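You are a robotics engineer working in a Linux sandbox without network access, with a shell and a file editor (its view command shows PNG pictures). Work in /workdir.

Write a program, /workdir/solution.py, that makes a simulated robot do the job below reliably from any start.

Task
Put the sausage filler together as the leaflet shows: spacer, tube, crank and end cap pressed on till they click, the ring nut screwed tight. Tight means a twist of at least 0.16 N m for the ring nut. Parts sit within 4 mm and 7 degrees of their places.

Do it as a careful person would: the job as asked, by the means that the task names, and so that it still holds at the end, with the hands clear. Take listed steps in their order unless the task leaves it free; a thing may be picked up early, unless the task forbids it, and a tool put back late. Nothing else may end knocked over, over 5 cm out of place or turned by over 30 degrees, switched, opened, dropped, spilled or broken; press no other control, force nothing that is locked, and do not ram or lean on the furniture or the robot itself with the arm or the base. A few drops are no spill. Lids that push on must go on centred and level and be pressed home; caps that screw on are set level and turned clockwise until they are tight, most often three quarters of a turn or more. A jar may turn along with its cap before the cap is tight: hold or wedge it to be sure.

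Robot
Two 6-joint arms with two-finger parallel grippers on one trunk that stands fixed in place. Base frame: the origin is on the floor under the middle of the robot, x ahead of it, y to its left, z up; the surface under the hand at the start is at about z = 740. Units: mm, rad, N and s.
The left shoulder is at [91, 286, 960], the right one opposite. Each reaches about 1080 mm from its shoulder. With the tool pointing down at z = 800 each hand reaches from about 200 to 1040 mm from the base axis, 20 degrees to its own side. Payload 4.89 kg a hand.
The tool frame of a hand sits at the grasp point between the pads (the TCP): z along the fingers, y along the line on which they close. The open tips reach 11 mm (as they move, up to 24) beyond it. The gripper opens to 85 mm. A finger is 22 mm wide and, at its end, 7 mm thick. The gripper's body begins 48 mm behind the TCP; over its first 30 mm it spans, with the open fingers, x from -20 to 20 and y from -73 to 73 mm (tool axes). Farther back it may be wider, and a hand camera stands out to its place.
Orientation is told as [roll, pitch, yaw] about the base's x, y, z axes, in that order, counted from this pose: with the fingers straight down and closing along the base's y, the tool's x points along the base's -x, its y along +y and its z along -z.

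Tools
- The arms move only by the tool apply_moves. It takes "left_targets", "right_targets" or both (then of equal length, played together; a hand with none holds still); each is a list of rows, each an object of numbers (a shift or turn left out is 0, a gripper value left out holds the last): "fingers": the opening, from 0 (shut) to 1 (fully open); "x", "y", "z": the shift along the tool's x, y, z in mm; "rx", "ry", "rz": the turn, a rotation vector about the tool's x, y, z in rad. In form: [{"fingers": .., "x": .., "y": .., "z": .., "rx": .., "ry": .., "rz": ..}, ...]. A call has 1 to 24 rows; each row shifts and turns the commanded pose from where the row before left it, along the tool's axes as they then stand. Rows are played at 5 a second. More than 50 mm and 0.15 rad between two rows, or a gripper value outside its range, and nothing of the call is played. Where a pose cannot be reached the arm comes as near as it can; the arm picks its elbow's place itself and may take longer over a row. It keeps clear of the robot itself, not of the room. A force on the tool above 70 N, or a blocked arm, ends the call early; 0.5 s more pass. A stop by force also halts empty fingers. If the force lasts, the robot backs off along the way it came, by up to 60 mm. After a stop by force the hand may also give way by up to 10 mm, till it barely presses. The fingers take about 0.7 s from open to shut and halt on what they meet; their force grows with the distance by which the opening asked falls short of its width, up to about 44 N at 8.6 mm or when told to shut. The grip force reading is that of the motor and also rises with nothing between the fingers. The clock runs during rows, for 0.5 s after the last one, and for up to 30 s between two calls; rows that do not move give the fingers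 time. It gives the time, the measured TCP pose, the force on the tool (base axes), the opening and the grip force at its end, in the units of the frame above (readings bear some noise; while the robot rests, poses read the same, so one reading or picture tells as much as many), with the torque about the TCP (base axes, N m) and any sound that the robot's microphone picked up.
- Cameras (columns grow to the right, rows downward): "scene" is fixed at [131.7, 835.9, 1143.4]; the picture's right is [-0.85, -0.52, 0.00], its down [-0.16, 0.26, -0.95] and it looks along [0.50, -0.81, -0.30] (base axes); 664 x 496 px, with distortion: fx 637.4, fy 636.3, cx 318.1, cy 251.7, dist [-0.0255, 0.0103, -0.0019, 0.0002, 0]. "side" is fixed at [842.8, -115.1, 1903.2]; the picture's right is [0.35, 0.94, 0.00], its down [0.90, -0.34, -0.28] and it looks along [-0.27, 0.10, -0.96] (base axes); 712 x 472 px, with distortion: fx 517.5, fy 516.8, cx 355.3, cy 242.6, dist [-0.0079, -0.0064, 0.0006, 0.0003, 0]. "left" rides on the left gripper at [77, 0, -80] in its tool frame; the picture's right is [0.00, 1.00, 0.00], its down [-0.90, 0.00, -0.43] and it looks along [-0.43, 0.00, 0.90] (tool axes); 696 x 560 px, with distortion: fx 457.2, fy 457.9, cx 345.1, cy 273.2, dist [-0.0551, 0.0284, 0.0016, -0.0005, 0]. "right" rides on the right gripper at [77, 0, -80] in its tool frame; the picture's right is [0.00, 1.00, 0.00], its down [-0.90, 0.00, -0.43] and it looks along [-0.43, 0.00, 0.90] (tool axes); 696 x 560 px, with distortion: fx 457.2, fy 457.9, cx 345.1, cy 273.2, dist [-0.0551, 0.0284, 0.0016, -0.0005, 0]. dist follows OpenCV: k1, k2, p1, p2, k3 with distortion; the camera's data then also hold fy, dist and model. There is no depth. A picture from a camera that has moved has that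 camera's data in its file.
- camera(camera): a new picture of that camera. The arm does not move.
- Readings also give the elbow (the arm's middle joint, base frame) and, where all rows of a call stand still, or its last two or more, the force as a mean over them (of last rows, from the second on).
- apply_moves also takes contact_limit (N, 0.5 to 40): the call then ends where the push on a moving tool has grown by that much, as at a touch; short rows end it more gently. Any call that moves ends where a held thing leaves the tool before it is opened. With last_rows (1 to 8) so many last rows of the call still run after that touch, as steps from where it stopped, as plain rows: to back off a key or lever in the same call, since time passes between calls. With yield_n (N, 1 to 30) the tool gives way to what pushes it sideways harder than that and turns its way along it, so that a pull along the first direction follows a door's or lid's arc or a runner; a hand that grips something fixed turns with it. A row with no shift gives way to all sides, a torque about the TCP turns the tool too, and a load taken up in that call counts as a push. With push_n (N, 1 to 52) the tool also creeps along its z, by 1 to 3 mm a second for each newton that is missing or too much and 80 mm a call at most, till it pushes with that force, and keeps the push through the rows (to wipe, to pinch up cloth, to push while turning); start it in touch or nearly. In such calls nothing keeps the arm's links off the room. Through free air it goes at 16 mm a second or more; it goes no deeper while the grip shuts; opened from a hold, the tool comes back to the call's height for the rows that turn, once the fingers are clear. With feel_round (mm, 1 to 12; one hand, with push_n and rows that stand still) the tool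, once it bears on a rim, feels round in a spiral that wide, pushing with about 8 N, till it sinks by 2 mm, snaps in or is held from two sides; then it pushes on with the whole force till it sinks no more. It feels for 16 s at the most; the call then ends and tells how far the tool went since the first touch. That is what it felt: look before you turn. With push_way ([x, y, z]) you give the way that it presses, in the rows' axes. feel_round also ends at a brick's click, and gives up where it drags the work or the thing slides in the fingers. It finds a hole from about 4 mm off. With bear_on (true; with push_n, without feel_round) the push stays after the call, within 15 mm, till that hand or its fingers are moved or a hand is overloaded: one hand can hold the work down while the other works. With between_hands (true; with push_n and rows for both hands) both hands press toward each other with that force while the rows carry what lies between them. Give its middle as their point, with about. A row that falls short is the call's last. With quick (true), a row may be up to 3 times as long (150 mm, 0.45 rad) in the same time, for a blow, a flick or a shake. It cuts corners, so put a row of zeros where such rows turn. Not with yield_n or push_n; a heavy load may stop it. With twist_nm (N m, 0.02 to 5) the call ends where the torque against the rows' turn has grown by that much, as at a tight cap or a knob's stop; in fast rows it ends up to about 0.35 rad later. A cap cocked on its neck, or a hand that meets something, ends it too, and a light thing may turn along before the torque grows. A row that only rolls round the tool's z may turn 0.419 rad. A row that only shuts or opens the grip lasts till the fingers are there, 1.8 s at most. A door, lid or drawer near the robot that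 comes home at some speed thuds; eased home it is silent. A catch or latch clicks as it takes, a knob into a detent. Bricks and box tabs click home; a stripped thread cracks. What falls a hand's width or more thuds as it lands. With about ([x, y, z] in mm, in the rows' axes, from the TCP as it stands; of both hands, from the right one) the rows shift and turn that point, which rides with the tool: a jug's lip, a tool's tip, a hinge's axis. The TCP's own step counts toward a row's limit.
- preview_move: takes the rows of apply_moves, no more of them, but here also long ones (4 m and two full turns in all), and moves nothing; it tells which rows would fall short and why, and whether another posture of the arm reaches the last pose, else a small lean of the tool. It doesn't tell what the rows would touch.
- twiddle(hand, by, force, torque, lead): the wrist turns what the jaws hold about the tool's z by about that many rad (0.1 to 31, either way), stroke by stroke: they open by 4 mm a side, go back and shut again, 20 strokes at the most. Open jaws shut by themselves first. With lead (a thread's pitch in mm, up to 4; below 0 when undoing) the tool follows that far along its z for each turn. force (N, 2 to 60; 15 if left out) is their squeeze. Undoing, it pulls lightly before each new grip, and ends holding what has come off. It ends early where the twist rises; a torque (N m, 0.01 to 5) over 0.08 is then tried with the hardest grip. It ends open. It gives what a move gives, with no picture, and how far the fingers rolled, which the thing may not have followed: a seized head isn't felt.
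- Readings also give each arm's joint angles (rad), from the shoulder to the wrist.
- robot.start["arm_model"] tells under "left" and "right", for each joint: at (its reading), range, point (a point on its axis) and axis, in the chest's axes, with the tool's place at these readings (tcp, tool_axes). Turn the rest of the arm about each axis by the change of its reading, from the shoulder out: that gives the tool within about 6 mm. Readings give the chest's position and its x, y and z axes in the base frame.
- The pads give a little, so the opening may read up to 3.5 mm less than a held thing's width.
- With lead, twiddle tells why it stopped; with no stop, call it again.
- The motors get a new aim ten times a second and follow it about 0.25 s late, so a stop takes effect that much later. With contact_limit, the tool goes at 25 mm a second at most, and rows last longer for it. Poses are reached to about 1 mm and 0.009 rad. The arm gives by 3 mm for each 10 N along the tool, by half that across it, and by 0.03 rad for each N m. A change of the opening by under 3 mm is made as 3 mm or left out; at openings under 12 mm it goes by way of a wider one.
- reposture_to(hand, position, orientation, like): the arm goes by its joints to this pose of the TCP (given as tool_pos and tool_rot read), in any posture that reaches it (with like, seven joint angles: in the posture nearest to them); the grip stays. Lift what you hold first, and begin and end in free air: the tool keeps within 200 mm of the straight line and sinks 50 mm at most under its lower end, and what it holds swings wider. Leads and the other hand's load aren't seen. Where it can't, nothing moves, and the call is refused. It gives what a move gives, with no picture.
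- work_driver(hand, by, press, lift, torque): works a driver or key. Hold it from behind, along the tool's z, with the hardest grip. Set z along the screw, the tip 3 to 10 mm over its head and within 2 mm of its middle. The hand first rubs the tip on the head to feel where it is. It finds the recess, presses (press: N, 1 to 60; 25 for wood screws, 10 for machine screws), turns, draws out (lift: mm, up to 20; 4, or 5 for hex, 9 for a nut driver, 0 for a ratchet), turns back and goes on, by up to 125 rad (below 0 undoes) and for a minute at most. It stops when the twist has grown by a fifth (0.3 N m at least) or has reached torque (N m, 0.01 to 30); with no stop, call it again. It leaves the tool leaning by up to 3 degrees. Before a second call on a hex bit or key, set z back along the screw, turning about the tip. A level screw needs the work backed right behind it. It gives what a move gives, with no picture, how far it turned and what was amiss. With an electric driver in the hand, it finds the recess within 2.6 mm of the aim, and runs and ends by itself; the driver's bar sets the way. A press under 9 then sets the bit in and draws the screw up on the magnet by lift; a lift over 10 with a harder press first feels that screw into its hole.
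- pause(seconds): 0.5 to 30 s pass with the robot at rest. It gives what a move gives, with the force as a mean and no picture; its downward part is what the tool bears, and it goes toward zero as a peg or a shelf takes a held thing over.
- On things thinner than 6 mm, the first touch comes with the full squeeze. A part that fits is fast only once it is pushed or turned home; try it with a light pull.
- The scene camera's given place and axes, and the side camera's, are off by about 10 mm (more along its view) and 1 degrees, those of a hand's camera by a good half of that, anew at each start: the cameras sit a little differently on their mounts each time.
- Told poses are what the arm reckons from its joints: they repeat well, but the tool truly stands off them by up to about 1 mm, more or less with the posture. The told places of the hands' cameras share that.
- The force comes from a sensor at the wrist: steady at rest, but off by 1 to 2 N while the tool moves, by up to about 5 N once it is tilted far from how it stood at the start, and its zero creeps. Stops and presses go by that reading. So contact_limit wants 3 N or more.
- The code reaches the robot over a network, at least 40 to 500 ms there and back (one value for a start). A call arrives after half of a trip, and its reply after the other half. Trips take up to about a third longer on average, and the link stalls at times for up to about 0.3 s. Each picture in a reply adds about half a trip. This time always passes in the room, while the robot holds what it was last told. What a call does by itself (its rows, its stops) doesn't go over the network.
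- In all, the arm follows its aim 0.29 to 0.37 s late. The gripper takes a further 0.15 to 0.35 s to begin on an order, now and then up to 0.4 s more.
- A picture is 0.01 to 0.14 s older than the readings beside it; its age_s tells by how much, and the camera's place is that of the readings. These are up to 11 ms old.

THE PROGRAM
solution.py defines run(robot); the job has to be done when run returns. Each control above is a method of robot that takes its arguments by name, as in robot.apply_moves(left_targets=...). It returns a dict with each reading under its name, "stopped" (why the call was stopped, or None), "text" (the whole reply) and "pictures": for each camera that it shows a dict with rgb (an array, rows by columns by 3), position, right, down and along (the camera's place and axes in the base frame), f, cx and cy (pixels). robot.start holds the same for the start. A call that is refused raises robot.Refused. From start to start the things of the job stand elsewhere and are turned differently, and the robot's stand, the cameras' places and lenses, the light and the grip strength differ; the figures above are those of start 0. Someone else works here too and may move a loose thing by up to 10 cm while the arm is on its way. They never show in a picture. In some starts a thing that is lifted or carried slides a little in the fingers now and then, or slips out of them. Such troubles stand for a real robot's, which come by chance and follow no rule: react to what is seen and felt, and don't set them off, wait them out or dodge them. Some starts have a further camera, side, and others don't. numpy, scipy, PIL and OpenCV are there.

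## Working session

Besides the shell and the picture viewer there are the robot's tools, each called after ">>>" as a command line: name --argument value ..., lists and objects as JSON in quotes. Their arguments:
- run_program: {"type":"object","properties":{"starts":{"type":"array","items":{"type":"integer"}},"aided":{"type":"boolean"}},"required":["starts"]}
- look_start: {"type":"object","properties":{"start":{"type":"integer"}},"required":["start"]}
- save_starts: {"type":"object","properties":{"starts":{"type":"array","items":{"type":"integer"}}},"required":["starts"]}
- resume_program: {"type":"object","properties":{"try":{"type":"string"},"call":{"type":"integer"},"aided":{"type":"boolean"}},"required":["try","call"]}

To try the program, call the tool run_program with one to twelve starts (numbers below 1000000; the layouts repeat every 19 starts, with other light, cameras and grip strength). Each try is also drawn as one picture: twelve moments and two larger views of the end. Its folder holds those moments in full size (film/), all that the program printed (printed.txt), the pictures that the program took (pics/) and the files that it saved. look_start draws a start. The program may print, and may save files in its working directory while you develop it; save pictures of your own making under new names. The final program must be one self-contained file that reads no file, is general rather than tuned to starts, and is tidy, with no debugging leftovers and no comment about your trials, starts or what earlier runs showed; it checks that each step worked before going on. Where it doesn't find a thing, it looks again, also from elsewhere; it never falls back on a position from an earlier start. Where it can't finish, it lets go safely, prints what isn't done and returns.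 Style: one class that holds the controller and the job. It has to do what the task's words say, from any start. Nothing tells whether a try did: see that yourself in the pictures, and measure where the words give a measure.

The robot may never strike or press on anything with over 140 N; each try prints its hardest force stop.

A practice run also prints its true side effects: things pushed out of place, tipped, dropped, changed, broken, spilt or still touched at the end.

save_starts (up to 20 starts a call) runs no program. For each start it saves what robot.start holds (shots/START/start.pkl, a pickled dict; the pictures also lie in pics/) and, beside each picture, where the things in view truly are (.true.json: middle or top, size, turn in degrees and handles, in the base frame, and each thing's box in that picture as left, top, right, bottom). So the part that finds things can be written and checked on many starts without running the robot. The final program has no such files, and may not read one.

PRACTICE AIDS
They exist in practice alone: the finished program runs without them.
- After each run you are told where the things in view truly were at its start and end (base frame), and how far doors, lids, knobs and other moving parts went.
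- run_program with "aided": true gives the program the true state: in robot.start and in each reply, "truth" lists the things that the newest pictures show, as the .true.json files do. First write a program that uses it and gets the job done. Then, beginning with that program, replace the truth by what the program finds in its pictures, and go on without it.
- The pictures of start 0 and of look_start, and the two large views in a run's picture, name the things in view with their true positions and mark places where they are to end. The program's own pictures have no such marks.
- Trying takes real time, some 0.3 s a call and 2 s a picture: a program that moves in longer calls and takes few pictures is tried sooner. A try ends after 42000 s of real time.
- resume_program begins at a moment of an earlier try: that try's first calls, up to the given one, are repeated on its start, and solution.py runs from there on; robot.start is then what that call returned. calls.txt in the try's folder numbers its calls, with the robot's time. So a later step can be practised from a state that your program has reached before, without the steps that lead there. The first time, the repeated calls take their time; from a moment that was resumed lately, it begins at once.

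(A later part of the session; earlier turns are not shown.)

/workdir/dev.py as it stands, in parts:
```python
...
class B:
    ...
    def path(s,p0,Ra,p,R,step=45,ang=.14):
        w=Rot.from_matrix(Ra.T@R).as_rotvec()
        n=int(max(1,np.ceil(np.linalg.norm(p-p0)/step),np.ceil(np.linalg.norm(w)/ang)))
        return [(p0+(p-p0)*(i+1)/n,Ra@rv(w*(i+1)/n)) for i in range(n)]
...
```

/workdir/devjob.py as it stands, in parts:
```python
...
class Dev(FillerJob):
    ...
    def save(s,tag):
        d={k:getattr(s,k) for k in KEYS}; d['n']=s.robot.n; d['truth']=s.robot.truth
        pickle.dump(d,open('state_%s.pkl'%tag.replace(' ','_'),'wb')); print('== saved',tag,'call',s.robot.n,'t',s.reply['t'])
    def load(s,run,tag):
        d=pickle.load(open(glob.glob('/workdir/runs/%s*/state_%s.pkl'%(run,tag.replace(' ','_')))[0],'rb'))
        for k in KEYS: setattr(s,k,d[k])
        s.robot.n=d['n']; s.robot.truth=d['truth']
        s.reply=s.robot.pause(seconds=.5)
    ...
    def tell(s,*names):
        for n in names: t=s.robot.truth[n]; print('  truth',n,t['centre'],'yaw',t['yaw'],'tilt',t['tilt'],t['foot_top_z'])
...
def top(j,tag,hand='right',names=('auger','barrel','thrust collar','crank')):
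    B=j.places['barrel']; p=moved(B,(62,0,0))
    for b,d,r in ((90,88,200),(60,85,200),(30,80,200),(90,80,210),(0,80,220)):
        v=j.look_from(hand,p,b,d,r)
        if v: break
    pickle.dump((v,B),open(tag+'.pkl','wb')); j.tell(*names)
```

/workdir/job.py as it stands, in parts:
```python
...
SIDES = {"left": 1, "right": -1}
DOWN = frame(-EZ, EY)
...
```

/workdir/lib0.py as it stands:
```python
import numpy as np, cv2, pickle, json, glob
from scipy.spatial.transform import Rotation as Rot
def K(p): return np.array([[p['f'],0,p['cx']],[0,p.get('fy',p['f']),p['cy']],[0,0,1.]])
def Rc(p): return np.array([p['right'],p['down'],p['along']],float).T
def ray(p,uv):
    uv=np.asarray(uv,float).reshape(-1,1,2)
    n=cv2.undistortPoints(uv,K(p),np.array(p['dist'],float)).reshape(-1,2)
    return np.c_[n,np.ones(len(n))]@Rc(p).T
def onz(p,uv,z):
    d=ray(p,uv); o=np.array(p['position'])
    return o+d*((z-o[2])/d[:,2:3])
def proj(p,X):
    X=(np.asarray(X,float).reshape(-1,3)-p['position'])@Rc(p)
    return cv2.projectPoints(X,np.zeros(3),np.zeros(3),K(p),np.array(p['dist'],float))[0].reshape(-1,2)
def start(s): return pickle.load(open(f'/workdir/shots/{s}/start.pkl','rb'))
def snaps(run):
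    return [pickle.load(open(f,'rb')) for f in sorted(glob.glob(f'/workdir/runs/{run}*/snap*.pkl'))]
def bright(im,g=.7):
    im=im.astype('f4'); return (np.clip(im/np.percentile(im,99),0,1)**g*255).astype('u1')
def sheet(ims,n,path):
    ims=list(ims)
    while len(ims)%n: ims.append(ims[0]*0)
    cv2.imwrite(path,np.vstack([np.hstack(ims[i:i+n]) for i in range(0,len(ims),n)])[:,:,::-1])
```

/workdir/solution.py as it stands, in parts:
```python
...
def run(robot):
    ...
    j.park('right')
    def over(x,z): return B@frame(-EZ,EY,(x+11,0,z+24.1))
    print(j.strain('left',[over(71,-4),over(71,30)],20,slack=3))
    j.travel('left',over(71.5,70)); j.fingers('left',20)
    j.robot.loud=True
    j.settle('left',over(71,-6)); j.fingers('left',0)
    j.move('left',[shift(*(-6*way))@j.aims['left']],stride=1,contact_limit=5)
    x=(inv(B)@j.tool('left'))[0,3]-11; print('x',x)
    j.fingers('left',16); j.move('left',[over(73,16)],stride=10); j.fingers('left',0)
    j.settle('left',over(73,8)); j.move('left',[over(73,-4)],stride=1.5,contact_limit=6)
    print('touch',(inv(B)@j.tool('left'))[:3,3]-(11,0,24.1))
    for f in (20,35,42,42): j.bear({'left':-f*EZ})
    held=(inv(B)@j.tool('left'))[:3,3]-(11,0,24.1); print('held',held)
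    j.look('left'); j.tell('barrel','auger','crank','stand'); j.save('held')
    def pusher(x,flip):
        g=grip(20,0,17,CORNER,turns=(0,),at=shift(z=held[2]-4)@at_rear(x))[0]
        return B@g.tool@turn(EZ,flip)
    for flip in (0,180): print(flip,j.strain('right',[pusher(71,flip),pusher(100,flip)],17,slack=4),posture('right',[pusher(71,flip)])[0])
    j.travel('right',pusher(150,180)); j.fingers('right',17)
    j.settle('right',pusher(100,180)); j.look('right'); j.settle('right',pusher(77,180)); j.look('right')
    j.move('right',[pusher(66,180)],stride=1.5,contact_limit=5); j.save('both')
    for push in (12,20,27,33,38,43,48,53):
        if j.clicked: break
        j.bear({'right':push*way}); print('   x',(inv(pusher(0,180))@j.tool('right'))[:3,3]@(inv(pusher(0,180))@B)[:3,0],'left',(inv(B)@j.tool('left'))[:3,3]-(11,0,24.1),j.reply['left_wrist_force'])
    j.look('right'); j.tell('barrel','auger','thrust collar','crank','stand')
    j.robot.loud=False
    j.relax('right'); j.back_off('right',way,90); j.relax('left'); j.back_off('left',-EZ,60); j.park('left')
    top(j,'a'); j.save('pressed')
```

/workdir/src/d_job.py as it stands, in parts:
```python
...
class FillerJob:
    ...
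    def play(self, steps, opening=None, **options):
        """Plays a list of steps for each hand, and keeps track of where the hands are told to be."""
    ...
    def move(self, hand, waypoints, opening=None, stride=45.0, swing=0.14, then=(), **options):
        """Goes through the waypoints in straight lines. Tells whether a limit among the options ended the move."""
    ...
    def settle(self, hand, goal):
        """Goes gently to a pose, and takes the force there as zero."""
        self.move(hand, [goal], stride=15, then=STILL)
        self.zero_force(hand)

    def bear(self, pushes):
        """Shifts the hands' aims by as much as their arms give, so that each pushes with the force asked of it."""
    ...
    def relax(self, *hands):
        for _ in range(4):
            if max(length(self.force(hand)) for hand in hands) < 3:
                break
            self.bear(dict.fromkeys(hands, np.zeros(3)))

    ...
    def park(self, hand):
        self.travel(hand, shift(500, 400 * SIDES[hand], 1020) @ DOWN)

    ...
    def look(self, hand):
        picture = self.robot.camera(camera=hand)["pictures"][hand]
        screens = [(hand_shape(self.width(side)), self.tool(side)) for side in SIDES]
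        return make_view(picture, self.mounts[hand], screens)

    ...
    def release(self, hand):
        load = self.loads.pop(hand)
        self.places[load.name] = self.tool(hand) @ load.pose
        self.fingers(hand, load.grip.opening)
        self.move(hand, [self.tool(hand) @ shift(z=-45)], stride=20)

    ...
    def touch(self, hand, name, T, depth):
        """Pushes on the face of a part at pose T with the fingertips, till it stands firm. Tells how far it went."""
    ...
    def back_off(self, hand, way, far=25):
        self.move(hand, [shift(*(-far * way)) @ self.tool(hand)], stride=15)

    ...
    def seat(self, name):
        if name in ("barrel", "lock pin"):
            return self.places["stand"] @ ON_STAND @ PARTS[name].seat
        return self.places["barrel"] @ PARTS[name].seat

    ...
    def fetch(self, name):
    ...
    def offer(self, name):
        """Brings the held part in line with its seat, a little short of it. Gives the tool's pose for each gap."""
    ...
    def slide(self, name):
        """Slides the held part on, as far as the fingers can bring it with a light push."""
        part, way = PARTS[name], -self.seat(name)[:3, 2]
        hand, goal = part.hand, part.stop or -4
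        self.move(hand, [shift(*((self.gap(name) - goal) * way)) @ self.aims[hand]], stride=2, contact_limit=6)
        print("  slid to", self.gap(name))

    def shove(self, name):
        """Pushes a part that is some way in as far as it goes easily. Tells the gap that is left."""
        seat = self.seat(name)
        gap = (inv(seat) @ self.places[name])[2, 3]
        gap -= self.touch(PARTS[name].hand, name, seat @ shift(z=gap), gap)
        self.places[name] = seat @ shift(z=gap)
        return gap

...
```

```bash
cd /workdir; cat runs/032_start8/printed.txt | cut -c1-170 | grep -v fit0 | head -40
```

```text
[0.81 0.08]
  #346 t733.6 l 9  [620.8, -115.6, 886.2] F [-0.06, -0.77, 0.47] T [0.06, 0.02, -0.01] w 20.0  
  #347 t735.3 l 1  [620.8, -115.6, 886.2] F [0.01, -0.89, 0.58] T [0.11, 0.02, 0.0] w 6.1  
  #348 t737.5 l 6 {'contact_limit': 5} [620.9, -118.8, 886.1] F [-1.2, 2.2, 0.0] T [-0.01, -0.05, 0.01] w 6.1 stopped in row 6 (left hand): CONTACT 
x 74.05550108724373
  #349 t739.1 l 1  [620.9, -118.8, 886.2] F [-0.71, 0.46, -0.17] T [0.01, -0.05, 0.0] w 16.0  
  #350 t740.6 l 3  [620.5, -118.0, 908.5] F [-0.7, -0.7, 0.0] T [0.09, -0.09, -0.01] w 16.0  
  #351 t742.2 l 1  [620.4, -118.1, 908.4] F [-0.46, -0.59, -0.08] T [0.04, -0.09, -0.01] w 0.0  
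  #352 t743.9 l 4  [620.5, -118.1, 901.0] F [-0.36, -0.84, 2.22] T [0.0, -0.03, 0.02] w 0.0  
  #353 t745.8 l 9 {'contact_limit': 6} [621.3, -117.9, 900.1] F [-0.5, 0.3, 2.4] T [0.03, 0.01, 0.01] w 0.0 stopped in row 6 (left hand): CONTACT 
touch [73.13  0.54  7.8 ]
  #354 t747.9 l 6  [621.1, -118.8, 899.0] F [-1.76, -1.77, 10.15] T [0.02, 0.0, 0.02] w 0.0  
  #355 t750.0 l 6  [621.3, -119.6, 897.2] F [-3.6, -2.65, 21.73] T [0.18, 0.07, 0.06] w 0.0  
  #356 t752.2 l 6  [621.1, -119.9, 896.7] F [-2.49, -1.52, 33.08] T [0.33, 0.06, 0.02] w 0.0  
  #357 t754.3 l 6  [621.2, -120.2, 896.5] F [-3.02, -0.67, 38.97] T [0.41, 0.06, 0.05] w 0.0  
held [75.43  0.4   4.21]
  truth barrel [619.0, -36.0, 875.0] yaw -89.0 tilt 86 [809.0, 942.0]
  truth auger [619.0, -50.0, 867.0] yaw 98.0 tilt 95 [844.0, 891.0]
  truth crank [615.0, -120.0, 824.0] yaw 139.0 tilt 97 [771.0, 876.0]
  truth stand [619.0, -29.0, 790.0] yaw -90.0 tilt 0 [740.0, 840.0]
== saved held call 358 t 754.3
0 [1.68 0.48] [[8.58 4.54 0.68 3.76]]
180 [ inf 0.54] [[8.58 4.54 0.68 7.12]]
  #359 t759.9 r 16  [621.0, -209.7, 865.8] F [-1.6, -1.1, 0.4] T [0.07, -0.04, -0.15] w 85.1  
  #360 t762.2 r 1  [621.5, -208.7, 865.7] F [-1.62, -0.99, 0.52] T [0.05, -0.05, -0.18] w 17.3  
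  #361 t764.5 r 7  [620.6, -159.3, 866.3] F [-1.32, -1.55, 0.38] T [0.1, -0.03, -0.09] w 17.3  
  #363 t766.9 r 5  [620.4, -136.4, 865.7] F [-1.72, -1.21, 0.17] T [0.09, -0.06, -0.17] w 17.3  
  #365 t769.1 r 8 {'contact_limit': 5} [621.1, -134.3, 866.3] F [-0.4, -3.0, 2.1] T [0.12, -0.03, -0.15] w 17.6 stopped in row 5 (right hand): CONTACT 
== saved both call 365 t 769.1
  #366 t771.3 r 6  [621.2, -133.2, 866.1] F [-1.22, -7.96, 1.13] T [0.13, -0.02, -0.12] w 17.9  
   x 73.88923849166942 left [74.74  0.91  5.61] [-3.1, 2.6, 5.9]
  #367 t773.4 r 6  [620.6, -127.9, 865.7] F [-1.92, -1.87, 0.5] T [0.06, -0.09, -0.22] w 17.3  
   x 68.57899383051507 left [75.45  1.3   4.01] [-0.6, -0.1, 0.4]
  #368 t775.5 r 6  [621.8, -126.2, 865.6] F [-3.74, -16.66, 4.49] T [0.13, -0.09, -0.13] w 17.6  
   x 66.90484394380815 left [75.75  1.19  4.01] [-0.9, 0.1, 0.4]
  #369 t777.7 r 6  [622.3, -123.2, 866.2] F [-2.21, -26.04, 4.6] T [0.32, -0.06, -0.19] w 14.7  
   x 63.914382064461776 left [75.25  1.2   4.91] [-1.2, 1.9, 3.2]
  #370 t779.8 r 6  [622.2, -122.0, 866.2] F [-0.37, -31.26, 4.09] T [0.4, -0.03, -0.17] w 14.7  
   x 62.71256493470195 left [75.05  1.2   5.31] [-1.6, 3.1, 4.3]
  #371 t781.9 r 6  [621.8, -117.3, 864.8] F [-0.84, -26.28, 1.7] T [0.33, 0.0, -0.08] w 15.2  
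```

```bash
cd /workdir; python - <<'E'
s=open('solution.py').read()
s=s.replace("over(73,16)","over(75.5,16)").replace("j.settle('left',over(73,8)); j.move('left',[over(73,-4)]","j.settle('left',over(75.5,14)); j.move('left',[over(75.5,-4)]")
s=s.replace("for f in (20,35,42,42): j.bear({'left':-f*EZ})","j.play({'left':STILL*3},push_n=40,bear_on=True)")
s=s.replace("held[2]-4","held[2]-5")
s=s.replace("j.bear({'right':push*way});","j.bear({'right':push*way}); j.look('right'); print([j.robot.truth[k]['centre'][1] for k in ('stand','barrel','auger','thrust collar','crank')]);")
s=s.replace("j.settle('right',pusher(77,180))","j.settle('right',pusher(81,180))")
open('solution.py','w').write(s)
E
```

```text
(no output)
```

>>> resume_program --try "029_start8" --call 341 --aided true

```text
start 8: the program ran to its end; ended at 810 s after 43 calls; force stops 0; side effects: none; picture: runs/033_start8/film.png
truly, at the start (base frame, mm): filler stand middle [673.0, -73.0, 790.0], turned -164.0 degrees; filler barrel middle [797.0, -324.0, 807.0], turned -87.0 degrees; lock pin middle [605.0, 164.0, 763.0], turned -93.0 degrees; feed auger middle [805.0, 206.0, 767.0], turned -3.0 degrees; thrust collar middle [572.0, -363.0, 749.0], turned -102.0 degrees; feed hopper middle [796.0, -463.0, 768.0], turned -162.0 degrees; meat pusher middle [686.0, -462.0, 789.0], turned 125.0 degrees; star spacer middle [687.0, 289.0, 752.0], turned -37.0 degrees; sausage tube middle [703.0, 155.0, 782.0], turned -93.0 degrees; ring nut middle [575.0, 291.0, 759.0], turned -175.0 degrees; hand crank middle [683.0, -359.0, 774.0], turned -89.0 degrees; end cap middle [647.0, -562.0, 749.0], turned 48.0 degrees; green tray middle [701.0, 220.0, 754.0], turned -93.0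 degrees; orange tray middle [708.0, -382.0, 755.0], turned -89.0 degrees
truly, at the end (base frame, mm): filler stand middle [619.0, -29.0, 790.0], turned -90.0 degrees; filler barrel middle [619.0, -34.0, 875.0], turned -88.0 degrees; lock pin middle [611.0, -29.0, 823.0], turned -90.0 degrees; feed auger middle [619.0, -48.0, 867.0], turned 6.0 degrees; thrust collar middle [619.0, -83.0, 866.0], turned 0.0 degrees; feed hopper middle [796.0, -463.0, 768.0], turned -162.0 degrees; meat pusher middle [686.0, -462.0, 789.0], turned 125.0 degrees; sausage tube middle [619.0, 51.0, 868.0], turned -180.0 degrees; ring nut middle [619.0, 13.0, 868.0], turned 0.0 degrees; hand crank middle [620.0, -119.0, 831.0], turned 4.0 degrees; end cap middle [647.0, -562.0, 749.0], turned 48.0 degrees; green tray middle [700.0, 220.0, 754.0], turned -93.0 degrees; orange tray middle [708.0, -382.0, 755.0], turned -89.0 degrees; sausage filler leaflet middle [1002.0, -181.0, 873.0], turned -90.0 degrees
t 95 [844.0, 891.0]
  truth crank [620.0, -120.0, 823.0] yaw 87.0 tilt 97 [772.0, 875.0]
  truth stand [619.0, -29.0, 790.0] yaw -90.0 tilt 0 [740.0, 840.0]
== saved held call 355 t 750.2
0 [1.39 0.49] [[8.6  4.53 0.68 3.76]]
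180 [ inf 0.58] [[8.6  4.53 0.68 7.12]]
  #356 t755.8 r 16  [621.2, -209.1, 857.6] F [-1.9, -1.6, 0.9] T [0.01, -0.07, -0.19] w 85.1  
  #357 t758.1 r 1  [621.5, -208.9, 857.1] F [-2.12, -1.55, 0.31] T [0.13, -0.05, -0.23] w 17.3  
  #358 t760.4 r 7  [620.5, -159.5, 857.3] F [-1.71, -1.37, 0.53] T [0.09, -0.04, -0.15] w 17.3  
  #360 t762.8 r 5  [620.2, -139.8, 857.4] F [-1.23, -1.71, 1.1] T [0.03, -0.04, -0.11] w 17.3  
  #362 t765.9 r 10 {'contact_limit': 5} [620.2, -131.7, 857.1] F [-1.6, -3.1, 0.9] T [0.09, -0.03, -0.14] w 17.3 stopped in row 9 (right hand): CONTACT 
== saved both call 362 t 765.9
  #363 t768.0 r 6  [620.3, -131.3, 857.0] F [-1.87, -9.69, 1.27] T [0.11, -0.06, -0.18] w 17.3  
[-29.0, -36.0, -50.0, -87.0, -119.0]
   x 71.99589153564469 left [77.34 -0.53 -3.99] [-7.2, -0.9, 39.4]
  #365 t770.5 r 6  [620.4, -130.9, 856.8] F [-1.88, -17.85, 3.0] T [0.21, -0.05, -0.19] w 17.6  
[-29.0, -36.0, -50.0, -87.0, -119.0]
   x 71.59863465131058 left [77.04 -0.42 -3.99] [-7.2, 0.0, 39.6]
  #367 t773.0 r 6  [620.2, -130.3, 857.0] F [-1.68, -23.33, 3.05] T [0.18, -0.05, -0.17] w 17.6  
[-29.0, -36.0, -50.0, -87.0, -118.0]
   x 70.99402758806494 left [76.54 -0.51 -3.89] [-7.7, 1.7, 40.2]
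  #369 t776.3 r 6  [620.5, -129.2, 857.3] F [-1.96, -29.81, 3.24] T [0.24, -0.03, -0.23] w 14.7  {'heard': 'snap', 'TEXT': ['heard: snap']}
[-29.0, -36.0, -49.0, -85.0, -117.0]
   x 69.89975203109158 left [76.34 -0.51 -3.79] [-8.1, 3.0, 40.4]
  truth barrel [619.0, -36.0, 875.0] yaw -88.0 tilt 86 [810.0, 941.0]
  truth auger [619.0, -49.0, 867.0] yaw 94.0 tilt 95 [844.0, 891.0]
  truth thrust collar [620.0, -85.0, 864.0] yaw 10.0 tilt 95 [845.0, 882.0]
  truth crank [620.0, -117.0, 825.0] yaw 92.0 tilt 95 [775.0, 876.0]
  truth stand [619.0, -29.0, 790.0] yaw -90.0 tilt 0 [740.0, 840.0]
  #374 t783.2 r 6  [620.1, -130.2, 857.2] F [-1.64, -3.65, 1.3] T [0.12, -0.05, -0.13] w 17.3 stopped in row 5 (right hand): the held thing left the tool 
  truth auger [619.0, -48.0, 867.0] yaw 6.0 tilt 90 [850.0, 884.0]
  truth barrel [619.0, -34.0, 875.0] yaw -88.0 tilt 90 [811.0, 938.0]
  truth thrust collar [619.0, -83.0, 866.0] yaw 0.0 tilt 90 [848.0, 884.0]
  truth crank [620.0, -119.0, 831.0] yaw 4.0 tilt 90 [783.0, 879.0]
== saved pressed call 384 t 809.2
```

```bash
cd /workdir; cat runs/033_start8/printed.txt | cut -c1-170 | grep -v fit0 | head -34
```

```text
[0.81 0.08]
  #346 t733.6 l 9  [620.3, -115.8, 886.4] F [-0.24, -0.72, 0.5] T [0.09, -0.04, 0.0] w 20.0  
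  #347 t735.3 l 1  [620.3, -115.9, 886.4] F [-0.23, -0.86, 0.63] T [0.06, -0.03, -0.01] w 6.1  
  #348 t737.4 l 6 {'contact_limit': 5} [620.4, -119.0, 886.1] F [-0.6, 1.1, 0.9] T [0.1, -0.01, -0.02] w 6.1 stopped in row 6 (left hand): CONTACT 
x 74.24496536756283
  #349 t738.9 l 1  [620.4, -119.0, 886.1] F [-0.42, -0.06, 0.31] T [0.02, -0.03, -0.03] w 16.0  
  #350 t740.5 l 3  [620.8, -120.5, 908.6] F [-0.3, -0.6, 0.1] T [0.06, -0.03, -0.01] w 16.0  
  #351 t742.0 l 1  [620.7, -120.5, 908.5] F [-0.39, -0.27, 0.02] T [0.03, -0.01, -0.01] w 0.0  
  #352 t743.7 l 4  [620.5, -120.7, 906.4] F [0.09, -0.49, 0.69] T [0.07, 0.06, 0.0] w 0.0  
  #353 t747.4 l 13 {'contact_limit': 6} [620.9, -120.7, 891.7] F [-0.9, -0.2, 3.3] T [0.07, -0.06, 0.01] w 0.0 stopped in row 13 (left hand): CONTACT 
touch [75.94  0.09 -0.59]
  #354 t750.2 l 9 {'push_n': 40, 'bear_on': True} [620.1, -122.2, 888.3] F [-6.61, -0.47, 30.93] T [0.47, 0.12, 0.05] w 0.0  
held [77.43 -0.73 -3.99]
  truth barrel [619.0, -36.0, 875.0] yaw -87.0 tilt 86 [809.0, 942.0]
  truth auger [619.0, -50.0, 867.0] yaw 88.0 tilt 95 [844.0, 891.0]
  truth crank [620.0, -120.0, 823.0] yaw 87.0 tilt 97 [772.0, 875.0]
  truth stand [619.0, -29.0, 790.0] yaw -90.0 tilt 0 [740.0, 840.0]
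== saved held call 355 t 750.2
0 [1.39 0.49] [[8.6  4.53 0.68 3.76]]
180 [ inf 0.58] [[8.6  4.53 0.68 7.12]]
  #356 t755.8 r 16  [621.2, -209.1, 857.6] F [-1.9, -1.6, 0.9] T [0.01, -0.07, -0.19] w 85.1  
  #357 t758.1 r 1  [621.5, -208.9, 857.1] F [-2.12, -1.55, 0.31] T [0.13, -0.05, -0.23] w 17.3  
  #358 t760.4 r 7  [620.5, -159.5, 857.3] F [-1.71, -1.37, 0.53] T [0.09, -0.04, -0.15] w 17.3  
  #360 t762.8 r 5  [620.2, -139.8, 857.4] F [-1.23, -1.71, 1.1] T [0.03, -0.04, -0.11] w 17.3  
  #362 t765.9 r 10 {'contact_limit': 5} [620.2, -131.7, 857.1] F [-1.6, -3.1, 0.9] T [0.09, -0.03, -0.14] w 17.3 stopped in row 9 (right hand): CONTACT 
== saved both call 362 t 765.9
  #363 t768.0 r 6  [620.3, -131.3, 857.0] F [-1.87, -9.69, 1.27] T [0.11, -0.06, -0.18] w 17.3  
[-29.0, -36.0, -50.0, -87.0, -119.0]
   x 71.99589153564469 left [77.34 -0.53 -3.99] [-7.2, -0.9, 39.4]
  #365 t770.5 r 6  [620.4, -130.9, 856.8] F [-1.88, -17.85, 3.0] T [0.21, -0.05, -0.19] w 17.6  
[-29.0, -36.0, -50.0, -87.0, -119.0]
   x 71.59863465131058 left [77.04 -0.42 -3.99] [-7.2, 0.0, 39.6]
  #367 t773.0 r 6  [620.2, -130.3, 857.0] F [-1.68, -23.33, 3.05] T [0.18, -0.05, -0.17] w 17.6  
[-29.0, -36.0, -50.0, -87.0, -118.0]
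```

```bash
cd /workdir
cp solution.py tmp/exp_crank_hold.py
cat > solution.py <<'E'
import sys; sys.path.insert(0,'/workdir')
from devjob import *
def run(robot):
    j=Dev(robot); j.load('033','pressed')
    n='end cap'; j.clicked=False; way=-j.seat(n)[:3,2]
    def ys(): j.look('right'); print([j.robot.truth[k]['centre'][1] for k in ('stand','barrel','auger','thrust collar','crank','end cap')])
    j.fetch(n); j.offer(n); j.save('offered '+n); j.slide(n); ys(); j.release('right'); ys(); j.save('slid')
    print('gap',j.shove(n)); j.touch('left','ring nut',j.places['ring nut'],0); j.robot.loud=True
    for push in (8,14,20,25,30,35,40,45,50):
        if j.clicked: break
        j.bear({'right':push*way,'left':-.85*push*way}); ys()
    j.robot.loud=False; j.relax(*SIDES); j.back_off('right',way); j.back_off('left',-way); j.places[n]=j.seat(n); j.fitted.append(n)
    j.park('left'); top(j,'a'); j.save(n)
    for n in ('hopper','pusher'):
        j.fetch(n); j.offer(n); j.save('offered '+n); j.slide(n); j.release('right'); j.places[n]=j.seat(n); j.fitted.append(n); j.look('right'); j.tell(n,'barrel'); j.save(n)
    j.park('right')
E
```

```text
(no output)
```

>>> resume_program --try "033_start8" --call 384 --aided true

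```text
start 8: the program ran to its end; ended at 975 s after 82 calls; force stops 0; side effects: none; picture: runs/034_start8/film.png
truly, at the start (base frame, mm): filler stand middle [673.0, -73.0, 790.0], turned -164.0 degrees; filler barrel middle [797.0, -324.0, 807.0], turned -87.0 degrees; lock pin middle [605.0, 164.0, 763.0], turned -93.0 degrees; feed auger middle [805.0, 206.0, 767.0], turned -3.0 degrees; thrust collar middle [572.0, -363.0, 749.0], turned -102.0 degrees; feed hopper middle [796.0, -463.0, 768.0], turned -162.0 degrees; meat pusher middle [686.0, -462.0, 789.0], turned 125.0 degrees; star spacer middle [687.0, 289.0, 752.0], turned -37.0 degrees; sausage tube middle [703.0, 155.0, 782.0], turned -93.0 degrees; ring nut middle [575.0, 291.0, 759.0], turned -175.0 degrees; hand crank middle [683.0, -359.0, 774.0], turned -89.0 degrees; end cap middle [647.0, -562.0, 749.0], turned 48.0 degrees; green tray middle [701.0, 220.0, 754.0], turned -93.0 degrees; orange tray middle [708.0, -382.0, 755.0], turned -89.0 degrees
truly, at the end (base frame, mm): filler stand middle [619.0, -29.0, 790.0], turned -90.0 degrees; filler barrel middle [619.0, -33.0, 875.0], turned -89.0 degrees; lock pin middle [611.0, -29.0, 823.0], turned -90.0 degrees; feed auger middle [619.0, -47.0, 867.0], turned 3.0 degrees; feed hopper middle [619.0, -37.0, 944.0], turned -139.0 degrees; meat pusher middle [619.0, -38.0, 943.0], turned 171.0 degrees; star spacer middle [619.0, 13.0, 868.0], turned -179.0 degrees; sausage tube middle [618.0, 51.0, 868.0], turned -179.0 degrees; ring nut middle [619.0, 14.0, 868.0], turned 1.0 degrees; hand crank middle [620.0, -118.0, 831.0], turned 3.0 degrees; end cap middle [620.0, -111.0, 867.0], turned -179.0 degrees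; orange tray middle [708.0, -382.0, 755.0], turned -89.0 degrees; green tray middle [700.0, 220.0, 754.0], turned -93.0 degrees
-0.11, -0.13] w 37.1  
  #418 t875.1 r 6  [625.6, -145.3, 875.2] F [-0.71, -12.15, 1.33] T [0.03, -0.08, -0.05] w 0.0  
[-29.0, -33.0, -47.0, -83.0, -118.0, -112.0]
  #420 t877.7 l 6  [621.3, 51.7, 875.7] F [-1.9, 11.29, 1.74] T [-0.18, -0.08, -0.14] w 37.1  {'heard': 'snap', 'TEXT': ['heard: snap']}
  #420 t877.7 r 6  [625.3, -144.5, 875.0] F [-1.02, -14.22, 4.46] T [0.09, -0.04, -0.04] w 0.0  {'heard': 'snap', 'TEXT': ['heard: snap']}
[-29.0, -33.0, -47.0, -83.0, -118.0, -111.0]
  truth auger [619.0, -47.0, 867.0] yaw 3.0 tilt 90 [850.0, 884.0]
  truth barrel [619.0, -33.0, 875.0] yaw -88.0 tilt 90 [811.0, 938.0]
  truth thrust collar [620.0, -83.0, 866.0] yaw 1.0 tilt 90 [848.0, 884.0]
  truth crank [620.0, -118.0, 831.0] yaw 3.0 tilt 90 [783.0, 879.0]
== saved end cap call 428 t 892.4
  fit005 hopper share 0.84 d [ 0.66 -0.99 -0.43] [ 0.02 -0.18 -0.  ] mid [ 796.66 -463.99  767.57] swell -0.000 0.2s
  fit006 hopper share 0.83 d [ 0.84  0.21 -0.52] [-0.08 -0.09 -0.02] mid [ 797.5  -463.78  767.05] swell 0.005 0.3s
  fit007 hopper share 0.84 d [ 0.35 -1.34  0.33] [ 0.   -0.02 -0.77] mid [646.09   3.19 983.34] swell 0.002 0.1s
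  fit008 filler share 0.65 d [-0.38 -0.33  0.71] [0.25 0.1  0.06] mid [619.63 -30.36 860.51] swell -0.000 0.4s
== saved offered hopper call 442 t 923.4
  #443 t927.3 r 14 {'contact_limit': 6} [591.0, -78.8, 979.0] F [0.3, 0.3, 0.8] T [-0.01, -0.05, 0.0] w 3.5 stopped in row 14 (right hand): CONTACT 
  slid to 0.30437431507888135
  truth hopper [619.0, -37.0, 944.0] yaw -139.0 tilt 0 [920.0, 968.0]
  truth barrel [619.0, -33.0, 875.0] yaw -89.0 tilt 90 [811.0, 938.0]
== saved hopper call 446 t 930.6
  fit009 pusher share 0.81 d [ 0.14 -1.48 -0.65] [ 0.31 -0.46 -0.01] mid [ 686.14 -463.48  788.85] swell -0.000 0.1s
  fit010 pusher share 0.72 d [ 1.03  0.94 -1.15] [-0.19  0.28 -0.01] mid [ 687.17 -462.54  787.7 ] swell 0.002 0.2s
  fit011 pusher share 0.77 d [-0.31 -0.38 -0.75] [-0.54 -0.36 -0.  ] mid [ 583.73  -51.7  1035.42] swell 0.002 0.1s
  fit012 filler share 0.73 d [-0.04  0.12 -0.49] [-0.01  0.24  0.13] mid [619.74 -30.29 860.03] swell -0.000 0.4s
== saved offered pusher call 460 t 960.5
  #462 t967.7 r 3 {'contact_limit': 6} [618.7, -38.4, 993.8] F [1.4, 0.1, 1.2] T [0.01, 0.1, 0.03] w 27.5 stopped in row 3 (right hand): CONTACT 
  slid to 1.627316950631723
  truth pusher [619.0, -38.0, 943.0] yaw 171.0 tilt 0 [898.0, 989.0]
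  truth barrel [619.0, -33.0, 875.0] yaw -89.0 tilt 90 [811.0, 938.0]
== saved pusher call 465 t 970.8
```

```bash
cd /workdir; cat runs/034_start8/printed.txt | cut -c1-170 | head -34
```

```text
  fit001 end cap share 0.79 d [-0.09 -0.27  0.06] [-0.33  0.03  0.  ] mid [ 646.91 -562.27  749.06] swell 0.000 0.1s
  fit002 end cap share 0.79 d [ 0.03 -0.1  -0.13] [-0.01 -0.17  0.  ] mid [ 646.94 -562.37  748.93] swell 0.001 0.1s
  fit003 end cap share 0.59 d [-0.09 -0.28 -0.26] [-0.22  0.45 -0.21] mid [ 647.1  -152.92  908.98] swell 0.001 0.1s
  fit004 filler share 0.70 d [ 0.14  1.09 -0.66] [-0.01  0.12 -0.52] mid [619.93 -30.74 859.79] swell 0.000 0.4s
== saved offered end cap call 400 t 844.0
  #401 t846.9 r 10 {'contact_limit': 6} [624.6, -130.7, 874.5] F [-1.6, -3.2, 0.2] T [0.11, -0.11, -0.15] w 21.6 stopped in row 10 (right hand): CONTACT 
  slid to -0.28317032807071385
[-29.0, -32.0, -46.0, -82.0, -117.0, -112.0]
[-29.0, -32.0, -46.0, -82.0, -117.0, -112.0]
== saved slid call 405 t 850.4
  #410 t859.4 r 5 {'contact_limit': 6} [625.7, -145.3, 875.2] F [-0.9, -3.3, 0.7] T [0.08, -0.04, -0.05] w 0.0 stopped in row 5 (right hand): CONTACT 
gap -0.8406934692765174
  #415 t870.1 l 6 {'contact_limit': 6} [621.0, 51.9, 875.7] F [-0.6, -0.3, -1.9] T [-0.13, -0.17, 0.01] w 36.8 stopped in row 6 (left hand): CONTACT 
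  #416 t872.2 l 6  [621.2, 52.0, 875.8] F [-0.92, 2.2, -2.17] T [-0.08, -0.14, -0.08] w 37.1  
  #416 t872.2 r 6  [625.6, -145.6, 875.7] F [-0.69, -6.48, 0.53] T [0.05, -0.06, -0.07] w 0.0  
[-29.0, -33.0, -47.0, -83.0, -118.0, -112.0]
  #418 t875.1 l 6  [621.2, 51.9, 875.7] F [-0.86, 8.1, 0.01] T [-0.09, -0.11, -0.13] w 37.1  
  #418 t875.1 r 6  [625.6, -145.3, 875.2] F [-0.71, -12.15, 1.33] T [0.03, -0.08, -0.05] w 0.0  
[-29.0, -33.0, -47.0, -83.0, -118.0, -112.0]
  #420 t877.7 l 6  [621.3, 51.7, 875.7] F [-1.9, 11.29, 1.74] T [-0.18, -0.08, -0.14] w 37.1  {'heard': 'snap', 'TEXT': ['heard: snap']}
  #420 t877.7 r 6  [625.3, -144.5, 875.0] F [-1.02, -14.22, 4.46] T [0.09, -0.04, -0.04] w 0.0  {'heard': 'snap', 'TEXT': ['heard: snap']}
[-29.0, -33.0, -47.0, -83.0, -118.0, -111.0]
  truth auger [619.0, -47.0, 867.0] yaw 3.0 tilt 90 [850.0, 884.0]
  truth barrel [619.0, -33.0, 875.0] yaw -88.0 tilt 90 [811.0, 938.0]
  truth thrust collar [620.0, -83.0, 866.0] yaw 1.0 tilt 90 [848.0, 884.0]
  truth crank [620.0, -118.0, 831.0] yaw 3.0 tilt 90 [783.0, 879.0]
== saved end cap call 428 t 892.4
  fit005 hopper share 0.84 d [ 0.66 -0.99 -0.43] [ 0.02 -0.18 -0.  ] mid [ 796.66 -463.99  767.57] swell -0.000 0.2s
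  fit006 hopper share 0.83 d [ 0.84  0.21 -0.52] [-0.08 -0.09 -0.02] mid [ 797.5  -463.78  767.05] swell 0.005 0.3s
  fit007 hopper share 0.84 d [ 0.35 -1.34  0.33] [ 0.   -0.02 -0.77] mid [646.09   3.19 983.34] swell 0.002 0.1s
  fit008 filler share 0.65 d [-0.38 -0.33  0.71] [0.25 0.1  0.06] mid [619.63 -30.36 860.51] swell -0.000 0.4s
== saved offered hopper call 442 t 923.4
  #443 t927.3 r 14 {'contact_limit': 6} [591.0, -78.8, 979.0] F [0.3, 0.3, 0.8] T [-0.01, -0.05, 0.0] w 3.5 stopped in row 14 (right hand): CONTACT 
  slid to 0.30437431507888135
```

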